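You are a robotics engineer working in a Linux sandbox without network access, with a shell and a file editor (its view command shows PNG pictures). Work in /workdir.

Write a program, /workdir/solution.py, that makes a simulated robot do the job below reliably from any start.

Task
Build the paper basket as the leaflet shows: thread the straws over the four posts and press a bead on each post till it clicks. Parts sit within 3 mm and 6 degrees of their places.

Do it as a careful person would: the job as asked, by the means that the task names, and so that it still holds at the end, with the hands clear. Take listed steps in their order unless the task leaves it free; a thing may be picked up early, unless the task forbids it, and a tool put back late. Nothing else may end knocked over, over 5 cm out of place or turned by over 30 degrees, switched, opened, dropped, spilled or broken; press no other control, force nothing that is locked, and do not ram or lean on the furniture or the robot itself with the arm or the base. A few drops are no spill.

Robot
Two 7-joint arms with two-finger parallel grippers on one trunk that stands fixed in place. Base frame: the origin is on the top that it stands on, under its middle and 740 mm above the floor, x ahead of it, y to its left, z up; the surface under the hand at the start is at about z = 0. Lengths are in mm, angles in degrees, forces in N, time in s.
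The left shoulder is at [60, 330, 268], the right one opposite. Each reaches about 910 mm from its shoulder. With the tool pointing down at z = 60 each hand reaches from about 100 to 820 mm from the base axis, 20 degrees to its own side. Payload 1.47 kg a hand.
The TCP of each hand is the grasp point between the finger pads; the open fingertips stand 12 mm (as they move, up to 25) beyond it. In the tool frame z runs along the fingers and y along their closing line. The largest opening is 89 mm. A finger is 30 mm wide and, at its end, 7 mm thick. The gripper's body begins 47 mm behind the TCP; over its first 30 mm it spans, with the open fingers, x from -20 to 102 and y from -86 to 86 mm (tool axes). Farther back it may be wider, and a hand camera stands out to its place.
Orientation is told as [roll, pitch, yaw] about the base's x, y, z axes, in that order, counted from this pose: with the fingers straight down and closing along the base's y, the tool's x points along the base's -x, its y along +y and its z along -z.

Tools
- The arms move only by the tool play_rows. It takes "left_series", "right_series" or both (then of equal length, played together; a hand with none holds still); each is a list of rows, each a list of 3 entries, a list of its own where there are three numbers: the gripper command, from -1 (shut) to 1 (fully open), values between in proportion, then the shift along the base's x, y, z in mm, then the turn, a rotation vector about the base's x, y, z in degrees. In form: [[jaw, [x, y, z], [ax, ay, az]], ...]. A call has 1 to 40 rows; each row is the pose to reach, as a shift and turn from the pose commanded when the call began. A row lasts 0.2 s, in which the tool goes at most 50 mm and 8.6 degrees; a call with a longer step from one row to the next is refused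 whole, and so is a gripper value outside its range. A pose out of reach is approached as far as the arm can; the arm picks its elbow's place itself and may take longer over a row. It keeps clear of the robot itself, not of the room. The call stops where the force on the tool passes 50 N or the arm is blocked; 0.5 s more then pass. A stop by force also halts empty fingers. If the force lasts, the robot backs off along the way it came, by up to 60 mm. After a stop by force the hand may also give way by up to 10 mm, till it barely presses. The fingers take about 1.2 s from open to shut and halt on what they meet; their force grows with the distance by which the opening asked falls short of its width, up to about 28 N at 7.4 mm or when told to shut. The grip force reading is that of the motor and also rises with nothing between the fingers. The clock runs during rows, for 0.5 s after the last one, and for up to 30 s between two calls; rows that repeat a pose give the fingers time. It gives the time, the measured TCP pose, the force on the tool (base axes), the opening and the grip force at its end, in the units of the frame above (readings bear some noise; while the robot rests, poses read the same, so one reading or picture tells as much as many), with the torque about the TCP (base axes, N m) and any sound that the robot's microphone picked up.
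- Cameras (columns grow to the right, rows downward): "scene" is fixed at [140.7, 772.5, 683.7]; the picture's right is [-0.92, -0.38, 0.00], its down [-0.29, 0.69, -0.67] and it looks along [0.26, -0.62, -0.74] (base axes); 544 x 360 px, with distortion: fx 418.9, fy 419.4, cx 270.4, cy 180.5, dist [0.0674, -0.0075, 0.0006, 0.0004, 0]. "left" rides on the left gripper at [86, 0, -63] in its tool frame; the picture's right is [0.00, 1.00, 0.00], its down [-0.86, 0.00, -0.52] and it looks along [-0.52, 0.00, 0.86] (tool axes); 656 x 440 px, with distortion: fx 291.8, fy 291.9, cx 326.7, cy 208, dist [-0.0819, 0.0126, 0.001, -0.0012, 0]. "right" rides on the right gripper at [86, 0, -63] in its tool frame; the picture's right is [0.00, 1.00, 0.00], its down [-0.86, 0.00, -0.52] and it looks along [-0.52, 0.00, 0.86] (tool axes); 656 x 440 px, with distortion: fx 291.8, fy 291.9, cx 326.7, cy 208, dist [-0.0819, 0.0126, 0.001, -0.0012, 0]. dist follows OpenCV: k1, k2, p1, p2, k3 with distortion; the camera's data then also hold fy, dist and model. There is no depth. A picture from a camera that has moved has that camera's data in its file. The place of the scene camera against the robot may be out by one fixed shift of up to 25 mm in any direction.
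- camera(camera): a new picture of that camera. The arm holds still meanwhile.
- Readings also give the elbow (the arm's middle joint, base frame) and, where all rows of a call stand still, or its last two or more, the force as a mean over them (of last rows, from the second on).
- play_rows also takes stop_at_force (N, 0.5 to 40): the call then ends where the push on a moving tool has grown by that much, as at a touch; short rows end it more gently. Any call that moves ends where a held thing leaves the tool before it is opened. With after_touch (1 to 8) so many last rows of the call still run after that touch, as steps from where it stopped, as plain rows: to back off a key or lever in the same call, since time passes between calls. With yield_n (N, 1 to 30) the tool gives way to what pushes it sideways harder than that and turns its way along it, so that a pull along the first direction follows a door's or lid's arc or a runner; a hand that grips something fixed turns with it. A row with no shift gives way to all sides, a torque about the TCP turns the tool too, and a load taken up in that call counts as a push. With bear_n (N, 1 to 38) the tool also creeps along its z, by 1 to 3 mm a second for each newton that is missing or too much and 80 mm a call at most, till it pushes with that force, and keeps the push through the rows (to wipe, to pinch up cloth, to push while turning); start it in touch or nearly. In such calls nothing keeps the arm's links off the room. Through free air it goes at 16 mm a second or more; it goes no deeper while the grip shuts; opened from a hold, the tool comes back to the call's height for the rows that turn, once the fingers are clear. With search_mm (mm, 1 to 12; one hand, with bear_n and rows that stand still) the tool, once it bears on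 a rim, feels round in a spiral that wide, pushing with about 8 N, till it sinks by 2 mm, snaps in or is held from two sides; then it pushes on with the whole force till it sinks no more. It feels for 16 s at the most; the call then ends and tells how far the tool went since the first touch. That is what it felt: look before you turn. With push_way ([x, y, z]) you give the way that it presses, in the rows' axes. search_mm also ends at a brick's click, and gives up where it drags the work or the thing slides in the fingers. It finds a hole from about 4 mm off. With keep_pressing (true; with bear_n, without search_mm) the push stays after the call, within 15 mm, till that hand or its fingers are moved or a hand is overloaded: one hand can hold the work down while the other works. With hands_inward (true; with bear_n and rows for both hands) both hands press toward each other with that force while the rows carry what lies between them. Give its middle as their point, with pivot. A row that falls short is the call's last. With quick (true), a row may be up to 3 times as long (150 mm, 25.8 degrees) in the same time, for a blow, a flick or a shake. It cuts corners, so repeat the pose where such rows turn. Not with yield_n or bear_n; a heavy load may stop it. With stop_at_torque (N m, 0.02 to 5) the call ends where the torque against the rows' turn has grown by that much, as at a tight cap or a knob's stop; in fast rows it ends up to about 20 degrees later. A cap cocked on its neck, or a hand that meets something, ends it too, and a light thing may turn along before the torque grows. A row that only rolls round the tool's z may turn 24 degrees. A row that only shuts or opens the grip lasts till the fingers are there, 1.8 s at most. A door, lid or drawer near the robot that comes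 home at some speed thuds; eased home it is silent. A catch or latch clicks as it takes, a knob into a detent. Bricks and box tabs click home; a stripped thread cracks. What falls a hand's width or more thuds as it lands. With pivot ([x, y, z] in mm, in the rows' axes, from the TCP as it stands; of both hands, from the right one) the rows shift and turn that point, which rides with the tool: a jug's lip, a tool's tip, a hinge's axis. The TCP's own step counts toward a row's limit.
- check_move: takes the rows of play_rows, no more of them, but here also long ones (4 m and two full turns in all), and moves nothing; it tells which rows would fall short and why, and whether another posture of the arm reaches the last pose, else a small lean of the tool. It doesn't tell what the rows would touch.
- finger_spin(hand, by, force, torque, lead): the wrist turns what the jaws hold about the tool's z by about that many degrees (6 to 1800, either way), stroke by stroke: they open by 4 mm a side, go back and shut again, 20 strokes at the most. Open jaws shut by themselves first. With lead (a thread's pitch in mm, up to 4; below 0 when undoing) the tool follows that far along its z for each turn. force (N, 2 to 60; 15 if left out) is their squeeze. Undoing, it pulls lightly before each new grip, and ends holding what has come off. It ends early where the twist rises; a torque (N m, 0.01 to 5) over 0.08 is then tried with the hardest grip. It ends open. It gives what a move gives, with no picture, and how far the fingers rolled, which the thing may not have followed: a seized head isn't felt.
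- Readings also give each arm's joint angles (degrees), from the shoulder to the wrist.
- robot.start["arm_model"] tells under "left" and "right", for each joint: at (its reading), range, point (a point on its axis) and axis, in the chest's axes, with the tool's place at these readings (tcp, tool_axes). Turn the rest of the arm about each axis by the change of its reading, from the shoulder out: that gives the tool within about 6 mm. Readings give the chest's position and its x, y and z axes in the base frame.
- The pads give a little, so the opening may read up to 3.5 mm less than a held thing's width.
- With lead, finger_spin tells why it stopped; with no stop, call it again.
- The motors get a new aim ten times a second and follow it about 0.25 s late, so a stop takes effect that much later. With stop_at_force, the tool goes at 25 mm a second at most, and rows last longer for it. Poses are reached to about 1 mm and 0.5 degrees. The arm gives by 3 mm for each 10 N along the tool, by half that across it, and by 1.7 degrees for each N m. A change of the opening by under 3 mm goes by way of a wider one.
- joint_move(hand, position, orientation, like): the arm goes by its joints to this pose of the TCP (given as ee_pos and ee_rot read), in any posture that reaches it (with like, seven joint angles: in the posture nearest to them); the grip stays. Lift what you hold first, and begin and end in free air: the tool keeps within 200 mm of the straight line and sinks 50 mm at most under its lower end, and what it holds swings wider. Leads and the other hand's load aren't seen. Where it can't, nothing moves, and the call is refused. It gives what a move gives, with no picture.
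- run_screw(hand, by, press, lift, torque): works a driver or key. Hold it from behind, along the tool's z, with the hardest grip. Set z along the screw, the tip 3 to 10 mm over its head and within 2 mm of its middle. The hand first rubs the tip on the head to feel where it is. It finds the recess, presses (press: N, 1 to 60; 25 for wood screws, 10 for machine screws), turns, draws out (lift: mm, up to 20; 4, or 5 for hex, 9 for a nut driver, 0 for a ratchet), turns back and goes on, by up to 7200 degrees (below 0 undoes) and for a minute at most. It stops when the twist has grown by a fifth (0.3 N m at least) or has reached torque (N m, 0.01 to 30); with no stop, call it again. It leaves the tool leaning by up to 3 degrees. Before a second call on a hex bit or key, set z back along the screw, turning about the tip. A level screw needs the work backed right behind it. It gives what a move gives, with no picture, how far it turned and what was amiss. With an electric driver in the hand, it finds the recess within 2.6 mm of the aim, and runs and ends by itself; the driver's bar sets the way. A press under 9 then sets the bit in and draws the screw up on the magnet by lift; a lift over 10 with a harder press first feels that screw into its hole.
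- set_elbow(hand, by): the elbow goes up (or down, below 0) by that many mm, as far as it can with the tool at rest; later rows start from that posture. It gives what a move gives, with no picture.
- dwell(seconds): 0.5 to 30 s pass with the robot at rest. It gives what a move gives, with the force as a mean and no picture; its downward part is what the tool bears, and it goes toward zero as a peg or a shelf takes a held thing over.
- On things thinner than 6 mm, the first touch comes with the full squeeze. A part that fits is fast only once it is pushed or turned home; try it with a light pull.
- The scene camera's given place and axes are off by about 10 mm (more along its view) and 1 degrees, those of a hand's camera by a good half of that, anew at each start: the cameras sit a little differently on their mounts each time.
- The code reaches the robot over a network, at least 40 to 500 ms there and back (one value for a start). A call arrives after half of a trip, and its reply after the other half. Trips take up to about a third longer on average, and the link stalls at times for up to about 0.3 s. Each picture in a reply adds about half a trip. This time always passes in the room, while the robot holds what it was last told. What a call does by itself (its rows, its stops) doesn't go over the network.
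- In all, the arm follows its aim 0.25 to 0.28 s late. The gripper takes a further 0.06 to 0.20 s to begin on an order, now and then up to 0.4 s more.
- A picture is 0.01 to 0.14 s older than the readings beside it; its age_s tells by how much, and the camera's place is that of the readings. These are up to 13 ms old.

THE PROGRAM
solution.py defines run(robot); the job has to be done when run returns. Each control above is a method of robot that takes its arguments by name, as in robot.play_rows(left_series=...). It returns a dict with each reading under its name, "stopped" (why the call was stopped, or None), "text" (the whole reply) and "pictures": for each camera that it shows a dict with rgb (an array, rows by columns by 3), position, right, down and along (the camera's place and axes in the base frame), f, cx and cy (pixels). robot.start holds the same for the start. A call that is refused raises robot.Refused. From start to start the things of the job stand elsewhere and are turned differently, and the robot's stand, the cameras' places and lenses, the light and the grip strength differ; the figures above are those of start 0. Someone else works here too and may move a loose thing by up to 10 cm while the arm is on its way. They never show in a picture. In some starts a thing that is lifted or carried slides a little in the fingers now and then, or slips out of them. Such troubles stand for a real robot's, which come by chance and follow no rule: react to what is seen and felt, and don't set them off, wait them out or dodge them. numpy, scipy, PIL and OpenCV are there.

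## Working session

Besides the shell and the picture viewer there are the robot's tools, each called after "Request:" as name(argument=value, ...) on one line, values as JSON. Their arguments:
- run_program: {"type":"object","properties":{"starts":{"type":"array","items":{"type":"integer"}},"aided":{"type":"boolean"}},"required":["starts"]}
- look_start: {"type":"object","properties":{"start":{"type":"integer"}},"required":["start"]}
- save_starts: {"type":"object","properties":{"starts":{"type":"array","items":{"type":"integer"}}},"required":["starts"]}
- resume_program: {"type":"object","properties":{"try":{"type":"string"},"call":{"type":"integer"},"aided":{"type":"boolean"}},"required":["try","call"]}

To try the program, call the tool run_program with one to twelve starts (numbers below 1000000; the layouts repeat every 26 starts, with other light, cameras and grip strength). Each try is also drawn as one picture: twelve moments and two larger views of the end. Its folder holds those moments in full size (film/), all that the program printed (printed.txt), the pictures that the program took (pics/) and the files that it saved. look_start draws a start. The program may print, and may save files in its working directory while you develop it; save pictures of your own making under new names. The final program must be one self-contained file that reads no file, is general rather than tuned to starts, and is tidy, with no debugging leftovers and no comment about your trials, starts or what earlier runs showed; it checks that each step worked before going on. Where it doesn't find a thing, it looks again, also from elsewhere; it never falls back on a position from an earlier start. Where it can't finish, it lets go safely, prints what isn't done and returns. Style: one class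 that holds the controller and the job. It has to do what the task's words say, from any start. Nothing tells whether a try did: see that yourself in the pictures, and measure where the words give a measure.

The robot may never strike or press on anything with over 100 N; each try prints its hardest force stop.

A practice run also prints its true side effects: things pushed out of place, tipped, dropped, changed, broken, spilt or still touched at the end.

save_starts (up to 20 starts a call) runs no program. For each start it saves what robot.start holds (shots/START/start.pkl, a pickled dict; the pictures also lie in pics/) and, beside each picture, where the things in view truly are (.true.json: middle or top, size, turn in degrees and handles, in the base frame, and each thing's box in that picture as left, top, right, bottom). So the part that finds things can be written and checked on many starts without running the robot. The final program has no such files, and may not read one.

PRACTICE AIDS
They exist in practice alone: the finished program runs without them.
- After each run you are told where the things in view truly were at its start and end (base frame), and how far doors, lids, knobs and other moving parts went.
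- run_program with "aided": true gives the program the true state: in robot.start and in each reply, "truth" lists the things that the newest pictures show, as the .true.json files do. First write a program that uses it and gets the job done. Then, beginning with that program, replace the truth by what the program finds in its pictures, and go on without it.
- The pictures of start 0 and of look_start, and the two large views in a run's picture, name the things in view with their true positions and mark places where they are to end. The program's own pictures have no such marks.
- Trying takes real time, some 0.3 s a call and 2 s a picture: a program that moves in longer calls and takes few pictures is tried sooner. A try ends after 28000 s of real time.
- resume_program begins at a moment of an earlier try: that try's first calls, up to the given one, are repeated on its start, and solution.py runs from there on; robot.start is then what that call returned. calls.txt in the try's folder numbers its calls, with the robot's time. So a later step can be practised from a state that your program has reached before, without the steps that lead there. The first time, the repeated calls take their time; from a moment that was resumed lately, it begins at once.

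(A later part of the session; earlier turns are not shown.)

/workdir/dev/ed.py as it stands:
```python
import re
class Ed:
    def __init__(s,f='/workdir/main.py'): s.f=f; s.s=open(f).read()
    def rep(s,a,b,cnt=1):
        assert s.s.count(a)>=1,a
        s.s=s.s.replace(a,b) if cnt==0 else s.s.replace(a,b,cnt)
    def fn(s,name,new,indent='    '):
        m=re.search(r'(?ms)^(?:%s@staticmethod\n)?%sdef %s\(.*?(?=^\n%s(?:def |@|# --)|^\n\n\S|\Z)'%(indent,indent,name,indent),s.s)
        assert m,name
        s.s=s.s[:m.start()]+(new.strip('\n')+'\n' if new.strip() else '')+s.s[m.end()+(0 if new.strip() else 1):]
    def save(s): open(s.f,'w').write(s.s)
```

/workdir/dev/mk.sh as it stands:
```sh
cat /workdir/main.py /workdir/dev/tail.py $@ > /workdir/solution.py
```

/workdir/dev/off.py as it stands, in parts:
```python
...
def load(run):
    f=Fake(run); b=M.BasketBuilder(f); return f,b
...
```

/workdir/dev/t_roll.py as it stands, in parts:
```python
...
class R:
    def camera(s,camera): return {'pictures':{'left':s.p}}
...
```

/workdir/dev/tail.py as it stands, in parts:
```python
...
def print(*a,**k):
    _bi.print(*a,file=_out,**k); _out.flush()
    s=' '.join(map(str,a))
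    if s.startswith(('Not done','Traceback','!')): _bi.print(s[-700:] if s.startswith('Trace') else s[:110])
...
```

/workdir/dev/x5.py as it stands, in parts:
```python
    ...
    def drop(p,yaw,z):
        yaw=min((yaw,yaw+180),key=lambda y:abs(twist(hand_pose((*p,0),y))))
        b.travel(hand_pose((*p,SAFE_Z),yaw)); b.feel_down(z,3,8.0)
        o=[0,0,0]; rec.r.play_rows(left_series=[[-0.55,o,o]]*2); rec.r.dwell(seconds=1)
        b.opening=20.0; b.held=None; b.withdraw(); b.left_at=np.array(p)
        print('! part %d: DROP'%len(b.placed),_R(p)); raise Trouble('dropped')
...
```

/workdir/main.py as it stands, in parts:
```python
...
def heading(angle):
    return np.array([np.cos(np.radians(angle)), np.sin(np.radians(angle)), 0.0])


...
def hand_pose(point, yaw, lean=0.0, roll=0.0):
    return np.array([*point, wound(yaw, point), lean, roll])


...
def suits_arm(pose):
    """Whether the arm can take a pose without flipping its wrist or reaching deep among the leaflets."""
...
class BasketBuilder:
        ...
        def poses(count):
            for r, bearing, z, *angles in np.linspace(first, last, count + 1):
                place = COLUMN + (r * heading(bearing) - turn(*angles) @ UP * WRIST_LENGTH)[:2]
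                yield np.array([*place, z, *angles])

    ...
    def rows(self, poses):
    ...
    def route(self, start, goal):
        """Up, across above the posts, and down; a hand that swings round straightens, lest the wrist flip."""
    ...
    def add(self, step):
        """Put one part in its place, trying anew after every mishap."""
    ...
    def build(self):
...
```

View /workdir/runs/034_start71/film.png

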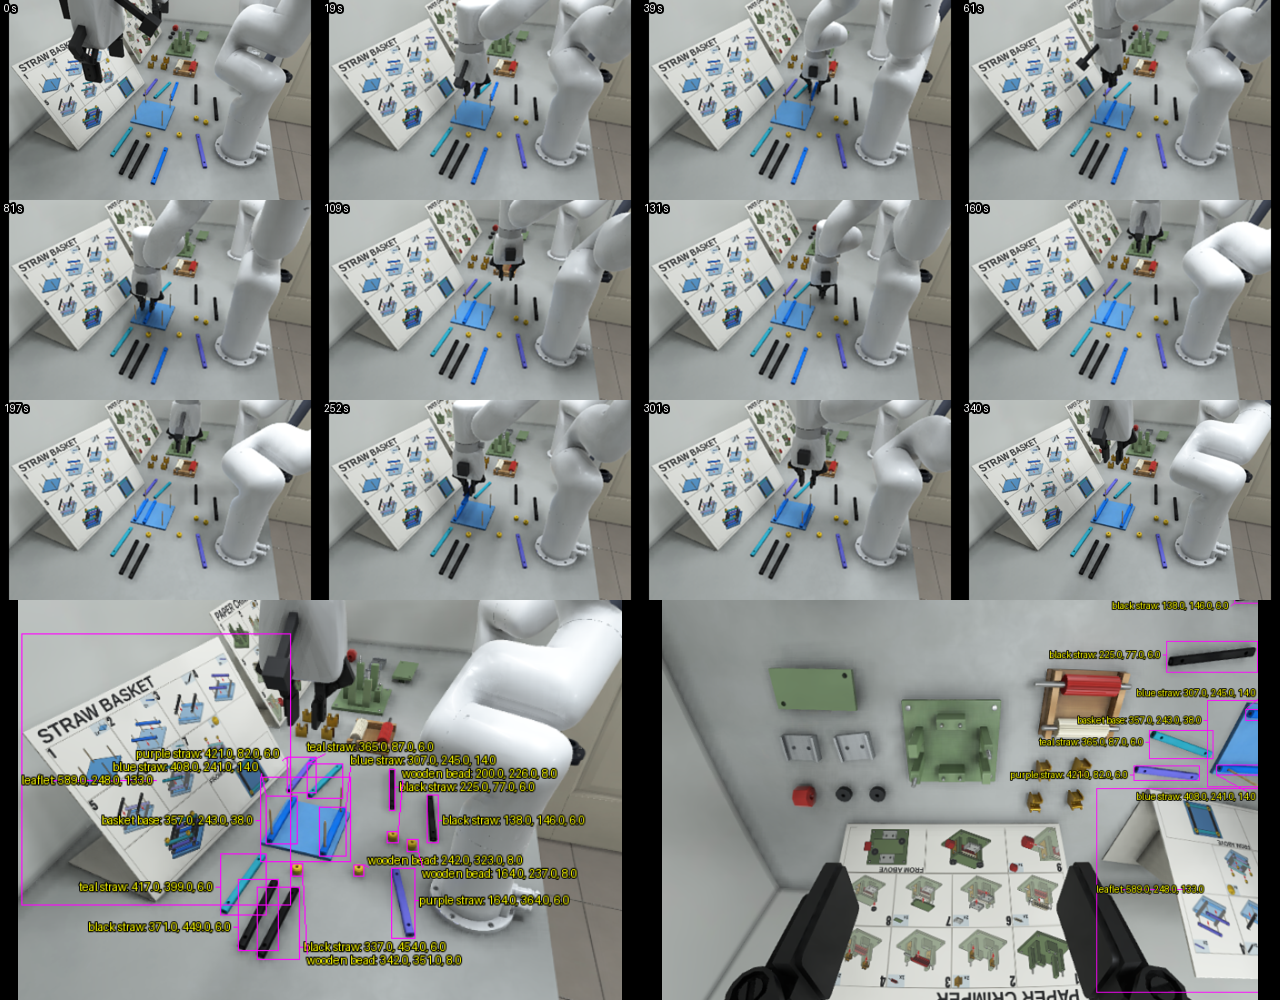

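```bash
cd /workdir; cat > dev/x10.py <<'EOF'
# drop straws from a low height with a rolled hand until one stays on a chamfer; then let the program deal with it
def _main(rec):
    b=BasketBuilder(rec); rng=np.random.default_rng(int(abs(rec.start['left_ee_pos'][0]*1000)))
    st=SimpleNamespace(n={},free=set(),drop=None)
    mount,rest=b.mount,b.resting_pose
    def resting(point,yaw,roll):
        if st.drop is None: return rest(point,yaw,roll)
        p=rest(point,yaw,np.sign(roll or 1)*st.drop[0]); p[2]+=st.drop[1]; return p
    b.resting_pose=resting
    def m(step):
        k=len(b.placed); st.drop=None
        T=rec.r.camera(camera='left')['truth']; c=np.array(b.reading['left_ee_pos'])
        t=min(T,key=lambda t:np.linalg.norm(np.array(t['centre'])-c+[0,0,21]))
        print('  TILT',t.get('tilt'),'width',b.held.width,'free' if k in st.free else '')
        if 20<(t.get('tilt') or 0)%180<70 or 110<(t.get('tilt') or 0)%180<160:
            st.free.add(k); print('! part %d: on its chamfer, tilt %s'%(k,t.get('tilt')))
        if k in st.free or st.n.get(k,0)>=6: return mount(step)
        st.n[k]=st.n.get(k,0)+1; st.drop=(rng.uniform(10,55),rng.uniform(5,45)); b.held.unsure=True
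        return False
    b.mount=m
    b.build()
_st10=leaflet_steps
def leaflet_steps(): return _st10()[:10]
SHOW_SLIP=False
EOF
sh dev/mk.sh dev/x10.py
```

```text
(no output)
```

Request:
run_program(starts=[3,11,17,22], aided=true)

```text
start 3: the program ran to its end; ended at 2144 s after 1176 calls; force stops 0; side effects: none; picture: runs/035_start3/film.png
truly, at the start (base frame, mm): basket base middle [385.0, 242.0, 38.0], turned -108.0 degrees; blue straw middle [311.0, 43.0, 6.0], turned -84.0 degrees; blue straw middle [152.0, 305.0, 6.0], turned -83.0 degrees; black straw middle [379.0, 433.0, 6.0], turned -92.0 degrees; black straw middle [192.0, 78.0, 6.0], turned -121.0 degrees; purple straw middle [261.0, 463.0, 6.0], turned -77.0 degrees; purple straw middle [479.0, 52.0, 6.0], turned -81.0 degrees; black straw middle [256.0, 62.0, 6.0], turned -91.0 degrees; black straw middle [318.0, 405.0, 6.0], turned -103.0 degrees; teal straw middle [468.0, 432.0, 6.0], turned -114.0 degrees; teal straw middle [400.0, 35.0, 6.0], turned -90.0 degrees; wooden bead middle [259.0, 230.0, 8.0], turned 20.0 degrees; wooden bead middle [255.0, 311.0, 8.0], turned 14.0 degrees; wooden bead middle [265.0, 192.0, 8.0], turned -23.0 degrees; wooden bead middle [202.0, 227.0, 8.0], turned 5.0 degrees; bearing block middle [408.0, -90.0, 14.0], turned -96.0 degrees
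truly, at the end (base frame, mm): basket base middle [385.0, 240.0, 38.0], turned -107.0 degrees; blue straw middle [433.0, 226.0, 14.0], turned -107.0 degrees; blue straw middle [338.0, 255.0, 14.0], turned -107.0 degrees; black straw middle [401.0, 288.0, 47.0], turned 163.0 degrees; black straw middle [371.0, 193.0, 47.0], turned 163.0 degrees; purple straw middle [433.0, 225.0, 36.0], turned -107.0 degrees; purple straw middle [338.0, 255.0, 36.0], turned -107.0 degrees; black straw middle [370.0, 193.0, 25.0], turned -17.0 degrees; black straw middle [401.0, 288.0, 25.0], turned -17.0 degrees; teal straw middle [433.0, 225.0, 58.0], turned -107.0 degrees; teal straw middle [337.0, 256.0, 58.0], turned -107.0 degrees; wooden bead middle [259.0, 230.0, 8.0], turned 20.0 degrees; wooden bead middle [255.0, 311.0, 8.0], turned 14.0 degrees; wooden bead middle [265.0, 192.0, 8.0], turned -23.0 degrees; wooden bead middle [202.0, 227.0, 8.0], turned 5.0 degrees; leaflet middle [616.0, 219.0, 133.0], turned -91.0 degrees
! part 0: on its chamfer, tilt 135
! part 1: the fingers missed a blue part
! part 2: on its chamfer, tilt 45
! part 5: on its chamfer, tilt 135

start 11: the program ran to its end; ended at 1703 s after 969 calls; force stops 0; side effects: none; picture: runs/035_start11/film.png
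truly, at the start (base frame, mm): basket base middle [338.0, 235.0, 38.0], turned -70.0 degrees; blue straw middle [318.0, 62.0, 6.0], turned -97.0 degrees; blue straw middle [267.0, 405.0, 6.0], turned -89.0 degrees; black straw middle [351.0, 433.0, 6.0], turned -88.0 degrees; black straw middle [173.0, 38.0, 6.0], turned -115.0 degrees; purple straw middle [181.0, 436.0, 6.0], turned -55.0 degrees; purple straw middle [399.0, 47.0, 6.0], turned -90.0 degrees; black straw middle [251.0, 46.0, 6.0], turned -85.0 degrees; black straw middle [317.0, 411.0, 6.0], turned -89.0 degrees; teal straw middle [413.0, 415.0, 6.0], turned -81.0 degrees; teal straw middle [365.0, 39.0, 6.0], turned -91.0 degrees; wooden bead middle [160.0, 276.0, 8.0], turned 20.0 degrees; wooden bead middle [227.0, 330.0, 8.0], turned 13.0 degrees; wooden bead middle [226.0, 260.0, 8.0], turned -21.0 degrees; wooden bead middle [152.0, 234.0, 8.0], turned 23.0 degrees; bearing block middle [408.0, -90.0, 14.0], turned -96.0 degrees
truly, at the end (base frame, mm): basket base middle [338.0, 238.0, 38.0], turned -69.0 degrees; blue straw middle [386.0, 255.0, 14.0], turned -69.0 degrees; blue straw middle [291.0, 220.0, 14.0], turned 111.0 degrees; black straw middle [321.0, 285.0, 25.0], turned 21.0 degrees; black straw middle [355.0, 191.0, 47.0], turned 21.0 degrees; purple straw middle [292.0, 220.0, 36.0], turned 111.0 degrees; purple straw middle [385.0, 255.0, 36.0], turned -69.0 degrees; black straw middle [356.0, 191.0, 25.0], turned 21.0 degrees; black straw middle [321.0, 285.0, 47.0], turned 21.0 degrees; teal straw middle [385.0, 256.0, 58.0], turned 111.0 degrees; teal straw middle [291.0, 220.0, 58.0], turned -69.0 degrees; wooden bead middle [160.0, 276.0, 8.0], turned 20.0 degrees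; wooden bead middle [227.0, 330.0, 8.0], turned 13.0 degrees; wooden bead middle [226.0, 260.0, 8.0], turned -21.0 degrees; wooden bead middle [152.0, 234.0, 8.0], turned 23.0 degrees; leaflet middle [576.0, 219.0, 133.0], turned -81.0 degrees
! part 3: on its chamfer, tilt 45
! part 4: on its chamfer, tilt 44
! part 6: on its chamfer, tilt 44

start 17: the program ran to its end; ended at 1047 s after 527 calls; force stops 0; side effects: none; picture: runs/035_start17/film.png
truly, at the start (base frame, mm): basket base middle [318.0, 242.0, 38.0], turned -96.0 degrees; blue straw middle [318.0, 42.0, 6.0], turned -96.0 degrees; blue straw middle [276.0, 449.0, 6.0], turned -99.0 degrees; black straw middle [372.0, 430.0, 6.0], turned -97.0 degrees; black straw middle [126.0, 108.0, 6.0], turned -61.0 degrees; purple straw middle [174.0, 407.0, 6.0], turned -71.0 degrees; purple straw middle [411.0, 56.0, 6.0], turned -94.0 degrees; black straw middle [245.0, 32.0, 6.0], turned -52.0 degrees; black straw middle [330.0, 440.0, 6.0], turned -89.0 degrees; teal straw middle [414.0, 463.0, 6.0], turned -90.0 degrees; teal straw middle [370.0, 68.0, 6.0], turned -86.0 degrees; wooden bead middle [283.0, 353.0, 8.0], turned -13.0 degrees; wooden bead middle [173.0, 216.0, 8.0], turned -29.0 degrees; wooden bead middle [214.0, 274.0, 8.0], turned 28.0 degrees; wooden bead middle [194.0, 150.0, 8.0], turned 33.0 degrees; leaflet middle [585.0, 254.0, 133.0], turned -98.0 degrees
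truly, at the end (base frame, mm): basket base middle [318.0, 242.0, 38.0], turned -95.0 degrees; blue straw middle [367.0, 237.0, 14.0], turned -95.0 degrees; blue straw middle [269.0, 246.0, 14.0], turned -95.0 degrees; black straw middle [314.0, 192.0, 25.0], turned -6.0 degrees; black straw middle [310.0, 412.0, 6.0], turned -46.0 degrees; purple straw middle [203.0, 506.0, 6.0], turned -94.0 degrees; purple straw middle [245.0, 106.0, 6.0], turned -74.0 degrees; black straw middle [172.0, 93.0, 6.0], turned -54.0 degrees; black straw middle [323.0, 291.0, 25.0], turned 175.0 degrees; teal straw middle [414.0, 463.0, 6.0], turned -90.0 degrees; teal straw middle [370.0, 68.0, 6.0], turned -86.0 degrees; wooden bead middle [283.0, 353.0, 8.0], turned -13.0 degrees; wooden bead middle [173.0, 216.0, 8.0], turned -29.0 degrees; wooden bead middle [214.0, 274.0, 8.0], turned 28.0 degrees; wooden bead middle [194.0, 150.0, 8.0], turned 33.0 degrees; drive roller middle [272.0, -120.0, 21.0], turned 180.0 degrees
! part 0: on its chamfer, tilt 44
! part 2: on its chamfer, tilt 42
! part 2: on its chamfer, tilt 45
! part 4: row 1 steps farther than a row can; nothing moved
Not done: row 1 steps farther than a row can; nothing moved. Still to be mounted: purple, purple, black, black

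start 22: the program ran to its end; ended at 1899 s after 993 calls; force stops 0; side effects: none; picture: runs/035_start22/film.png
truly, at the start (base frame, mm): basket base middle [385.0, 232.0, 38.0], turned -84.0 degrees; blue straw middle [313.0, 34.0, 6.0], turned -93.0 degrees; blue straw middle [261.0, 454.0, 6.0], turned -89.0 degrees; black straw middle [367.0, 415.0, 6.0], turned -99.0 degrees; black straw middle [143.0, 166.0, 6.0], turned -78.0 degrees; purple straw middle [177.0, 397.0, 6.0], turned -59.0 degrees; purple straw middle [422.0, 64.0, 6.0], turned -97.0 degrees; black straw middle [231.0, 81.0, 6.0], turned -115.0 degrees; black straw middle [313.0, 437.0, 6.0], turned -105.0 degrees; teal straw middle [428.0, 403.0, 6.0], turned -98.0 degrees; teal straw middle [372.0, 35.0, 6.0], turned -91.0 degrees; wooden bead middle [263.0, 292.0, 8.0], turned -19.0 degrees; wooden bead middle [257.0, 349.0, 8.0], turned -18.0 degrees; wooden bead middle [218.0, 272.0, 8.0], turned -9.0 degrees; wooden bead middle [201.0, 229.0, 8.0], turned -10.0 degrees; bearing block middle [408.0, -90.0, 14.0], turned -96.0 degrees
truly, at the end (base frame, mm): basket base middle [389.0, 231.0, 38.0], turned -84.0 degrees; blue straw middle [438.0, 237.0, 14.0], turned -84.0 degrees; blue straw middle [340.0, 226.0, 14.0], turned 96.0 degrees; black straw middle [384.0, 281.0, 25.0], turned -175.0 degrees; black straw middle [394.0, 182.0, 47.0], turned 5.0 degrees; purple straw middle [340.0, 226.0, 36.0], turned -84.0 degrees; purple straw middle [439.0, 236.0, 36.0], turned -84.0 degrees; black straw middle [394.0, 182.0, 25.0], turned 5.0 degrees; black straw middle [384.0, 281.0, 47.0], turned -174.0 degrees; teal straw middle [439.0, 237.0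, 58.0], turned -84.0 degrees; teal straw middle [339.0, 226.0, 58.0], turned -84.0 degrees; wooden bead middle [263.0, 292.0, 8.0], turned -19.0 degrees; wooden bead middle [257.0, 349.0, 8.0], turned -18.0 degrees; wooden bead middle [218.0, 272.0, 8.0], turned -9.0 degrees; wooden bead middle [201.0, 229.0, 8.0], turned -10.0 degrees; leaflet middle [588.0, 196.0, 133.0], turned -95.0 degrees
! part 2: on its chamfer, tilt 44
! part 3: on its chamfer, tilt 136
! part 4: on its chamfer, tilt 134
! part 5: on its chamfer, tilt 44
! part 6: on its chamfer, tilt 136
! part 9: on its chamfer, tilt 46
```

```bash
cd /workdir; for d in runs/035_*; do echo $d; grep -h "TILT\|^part\|^!" $d/log.txt | tr -d '\n' | sed 's/part \([0-9]\) /\n\1:/g; s/TILT//g; s/width [0-9.]*//g; s/  */ /g' | tr '\n' '|' | cut -c1-900; echo; done
```

```text
runs/035_start11
|0: 0 90 180 180 90 0 0 |1: 0 0 0 90 0 0 0 |2: 0 0 0 0 90 90 180 |3: 0 45 ! part 3: on its chamfer, tilt 45 0 free|4: 0 0 0 0 44 ! part 4: on its chamfer, tilt 44 0 free|5: 0 90 0 0 0 0 0 |6: 0 44 ! part 6: on its chamfer, tilt 44 180 free|7: 0 90 180 180 180 180 180 |8: 0 0 1 0 180 0 0 |9: 0 90 180 0 0 90 0 

runs/035_start17
|0: 0 0 44 ! part 0: on its chamfer, tilt 44 0 free|1: 0 0 1 0 0 0 0 |2: 0 0 0 0 90 0 42 ! part 2: on its chamfer, tilt 42 45 free! part 2: on its chamfer, tilt 45 0 free|3: 0 0 0 0 0 180 90 180 |4: 0 ! part 4: row 1 steps farther than a row can; nothing moved

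runs/035_start22
|0: 0 0 90 180 180 180 180 |1: 0 0 0 180 180 180 180 |2: 0 44 ! part 2: on its chamfer, tilt 44 90 free 180 free|3: 0 0 0 91 90 180 136 ! part 3: on its chamfer, tilt 136 180 free|4: 0 91 180 180 134 ! part 4: on its chamfer, tilt 134 1 free|5: 0 0 44 ! part 5: on its chamfer, tilt 44 0 free|6: 0 0 1 90 90 180 136 ! part 6: on its chamfer, tilt 136 180 free|7: 0 0 0 0 0 90 180 |8: 0 0 0 89 180 180 180 |9: 0 46 ! part 9: on its chamfer, tilt 46 180 free

runs/035_start3
|0: 0 90 180 180 180 135 ! part 0: on its chamfer, tilt 135 0 freepart 1! part 1: the fingers missed a blue part 0 90 0 0 0 0 0 |2: 0 0 45 ! part 2: on its chamfer, tilt 45 180 free|3: 0 0 0 0 0 0 0 |4: 0 0 0 0 0 0 90 0 |5: 0 90 180 135 ! part 5: on its chamfer, tilt 135 180 free|6: 0 0 0 0 0 0 91 90 90 90 90 180 |7: 0 90 0 90 179 180 180 |8: 0 0 180 90 0 0 91 90 0 |9: 90 91 180 180 180 179 180 
```

```bash
cd /workdir; n=$(grep -n "row 1 steps" runs/035_start17/log.txt | head -1 | cut -d: -f1); sed -n "$((n-22)),$((n+6))p" runs/035_start17/log.txt | cut -c1-260; grep -c "row 1 steps" runs/035_start17/log.txt; tail -12 runs/035_start17/log.txt | cut -c1-200
```

```text
  TILT 0 width 12.9 
Part 5: the purple part has to be gripped anew.
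  LAY DOWN [-0.2  0.  21.4  0.   0. ] 12.9
      .431 t963 [258.9, 110.5, 119.9] [41.8, 0.1, 105.9] Fz -0.4 op 12.9 
      .432 t966 [260.0, 110.6, 67.0] [41.7, 0.1, 105.9] Fz 0.5 op 12.9 force=3 
      .433 t969 [259.1, 111.3, 55.6] [41.7, 0.1, 105.9] Fz 0.1 op 12.9 force=3 
      .434 t970 [259.1, 111.4, 55.8] [41.8, 0.1, 105.9] Fz -0.5 op 26.3 
      .435 t972 [260.5, 111.5, 119.2] [41.5, 0.2, 105.9] Fz -0.9 op 26.3 
      .436 pic 84 ['purple straw [245. 106.   6.] y-74.0 t0']
      .438 t980 [155.5, 455.5, 119.7] [-0.2, 34.9, 108.6] Fz 0.1 op 26.3 
      .439 pic 85 
  take purple [173.6 406.7   5.5] 108.5 grip [ 172.9  408.6   31.1 -251.5   35.     0. ] shift 0 op 26.0 slant 1 cost 62.4
      .440 t987 [172.9, 409.4, 31.5] [-0.1, 34.8, 108.7] Fz 0.1 op 26.3 force=4 
      .441 t989 [173.0, 409.0, 31.5] [-0.1, 34.8, 108.3] Fz 0.1 op 12.8 
      .442 t991 [157.4, 451.6, 118.8] [-0.1, 34.8, 108.4] Fz 0.0 op 12.8 
  LAY DOWN [-12.9   0.   22.7 -35.    0. ] 12.8
      .444 t994 [223.6, 509.4, 118.9] [41.6, 34.7, 108.2] Fz -1.2 op 12.8 
      .445 t997 [222.4, 509.6, 68.6] [41.5, 34.7, 108.2] Fz 0.3 op 12.8 force=3 
      .446 t1000 [222.6, 510.0, 58.3] [41.6, 34.7, 108.2] Fz -0.6 op 12.8 force=3 
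      .447 t1002 [222.8, 510.1, 58.4] [41.5, 34.7, 108.2] Fz -0.4 op 25.8 
      .448 t1003 [223.4, 509.3, 120.4] [41.2, 34.6, 108.1] Fz 0.2 op 25.8 
      .449 pic 86 ['purple straw [203. 506.   6.] y-94.0 t0']
Part 5: row 1 steps farther than a row can; nothing moved.
      .450 t1007 [222.6, 509.1, 170.4] [41.3, 34.6, 108.2] Fz -0.6 op 25.8 
Part 5: row 1 steps farther than a row can; nothing moved.
      .451 t1008 [222.6, 509.0, 170.2] [41.5, 34.7, 108.2] Fz -1.5 op 25.8 
Part 5: row 1 steps farther than a row can; nothing moved.
      .452 t1010 [222.6, 509.0, 170.2] [41.5, 34.7, 108.2] Fz 0.7 op 25.8 
Part 5: row 1 steps farther than a row can; nothing moved.
26
      .468 t1038 [222.6, 509.0, 170.2] [41.5, 34.7, 108.2] Fz 0.1 op 25.8 
Part 5: row 1 steps farther than a row can; nothing moved.
      .469 t1040 [222.6, 509.0, 170.2] [41.5, 34.7, 108.2] Fz -0.1 op 25.8 
Part 5: row 1 steps farther than a row can; nothing moved.
      .470 t1041 [222.6, 509.0, 170.2] [41.5, 34.7, 108.2] Fz -0.4 op 25.8 
Part 5: row 1 steps farther than a row can; nothing moved.
      .471 t1043 [222.6, 509.0, 170.2] [41.5, 34.7, 108.2] Fz 0.9 op 25.8 
Part 5: row 1 steps farther than a row can; nothing moved.
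      .472 t1045 [222.6, 509.0, 170.2] [41.5, 34.7, 108.2] Fz -0.2 op 25.8 
Part 5: row 1 steps farther than a row can; nothing moved.
! part 4: row 1 steps farther than a row can; nothing moved
Not done: row 1 steps farther than a row can; nothing moved. Still to be mounted: purple, purple, black, black, teal, teal.
```

```bash
cd /workdir/dev; grep -l "steps farther" ../runs/*/log.txt ../runs/*/printed.txt 2>/dev/null; cat > t_rows.py <<'EOF'
from off import *
from scipy.spatial.transform import Rotation as Ro
f,b=load('/workdir/runs/031_start71'); rng=np.random.default_rng(0)
def rp():
    while True:
        p=M.COLUMN+rng.uniform(100,450)*M.heading(rng.uniform(-85,65))[:2]
        lean,roll=[(0,0),(rng.choice([15,20,35,50,62]),0),(rng.uniform(-20,20),rng.choice([40,-40])),(rng.uniform(-20,65),0)][rng.integers(4)]
        q=M.hand_pose((*p,rng.choice([27,120,170,220])),rng.uniform(0,360),lean,roll)
        if M.suits_arm(q): return q
W=[]
for i in range(3000):
    a,g=rp(),rp(); P=b.route(a,g)+[g]; b.aim=a; w=np.zeros(3)
    for k in range(0,len(P),40):
        R=b.rows(P[k:k+40]); S=np.array([[0,0,0]]+[r[1] for r in R]); V=np.array([[0,0,0]]+[r[2] for r in R]); r=Ro.from_rotvec(V,degrees=True)
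        w=np.maximum(w,[np.linalg.norm(np.diff(S,axis=0),axis=1).max(),np.degrees((r[1:]*r[:-1].inv()).magnitude()).max(),np.linalg.norm(np.diff(V,axis=0),axis=1).max()])
        b.aim=P[k:k+40][-1]
    W.append(w)
W=np.array(W); print('max mm, true deg, rotvec diff',W.max(0),'over',(W>[50,8.6,8.6]).mean(0))
EOF
python3 t_rows.py; python3 - <<'EOF'
from ed import Ed
e=Ed()
e.rep('''        return list(poses(int(max(length / step, np.linalg.norm((last - first)[3:]) / 8)) + 1))[1:]''',
'''        yaw, lean, roll = np.abs(last - first)[3:]
        return list(poses(int(max(length / step, np.hypot(yaw + roll, lean) / 8)) + 1))[1:]''')
e.save()
EOF
python3 t_rows.py
python3 - <<'EOF'
# largest rotation-vector difference between rows that the robot has accepted so far
import pickle,glob,numpy as np
m=[]
for f in glob.glob('/workdir/runs/03[1-5]_*/log.pkl'):
    for n,kw,rep in pickle.load(open(f,'rb')):
        if n=='play_rows' and 'left_series' in kw:
            V=np.array([[0,0,0]]+[r[2] for r in kw['left_series']]); m.append(np.linalg.norm(np.diff(V,axis=0),axis=1).max())
print('accepted',np.sort(m)[-8:].round(1))
EOF
```

```text
../runs/035_start17/log.txt
../runs/035_start22/log.txt
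../runs/035_start17/printed.txt
max mm, true deg, rotvec diff [46.51  9.67 32.25] over [0.   0.03 0.28]
max mm, true deg, rotvec diff [46.51  8.   30.56] over [0.   0.   0.21]
accepted [ 8.6  8.8  8.9  9.3  9.3 10.  10.1 11.9]
```

```bash
cd /workdir; cp main.py dev/main_v9.py; cp main.py solution.py; python3 -c "import solution"; awk 'length>120' solution.py; grep -c "truth\|open(\|pickle" solution.py; md5sum solution.py
```

```text
0
c7f68c22e81f8a792df411a65796ad76  solution.py
```

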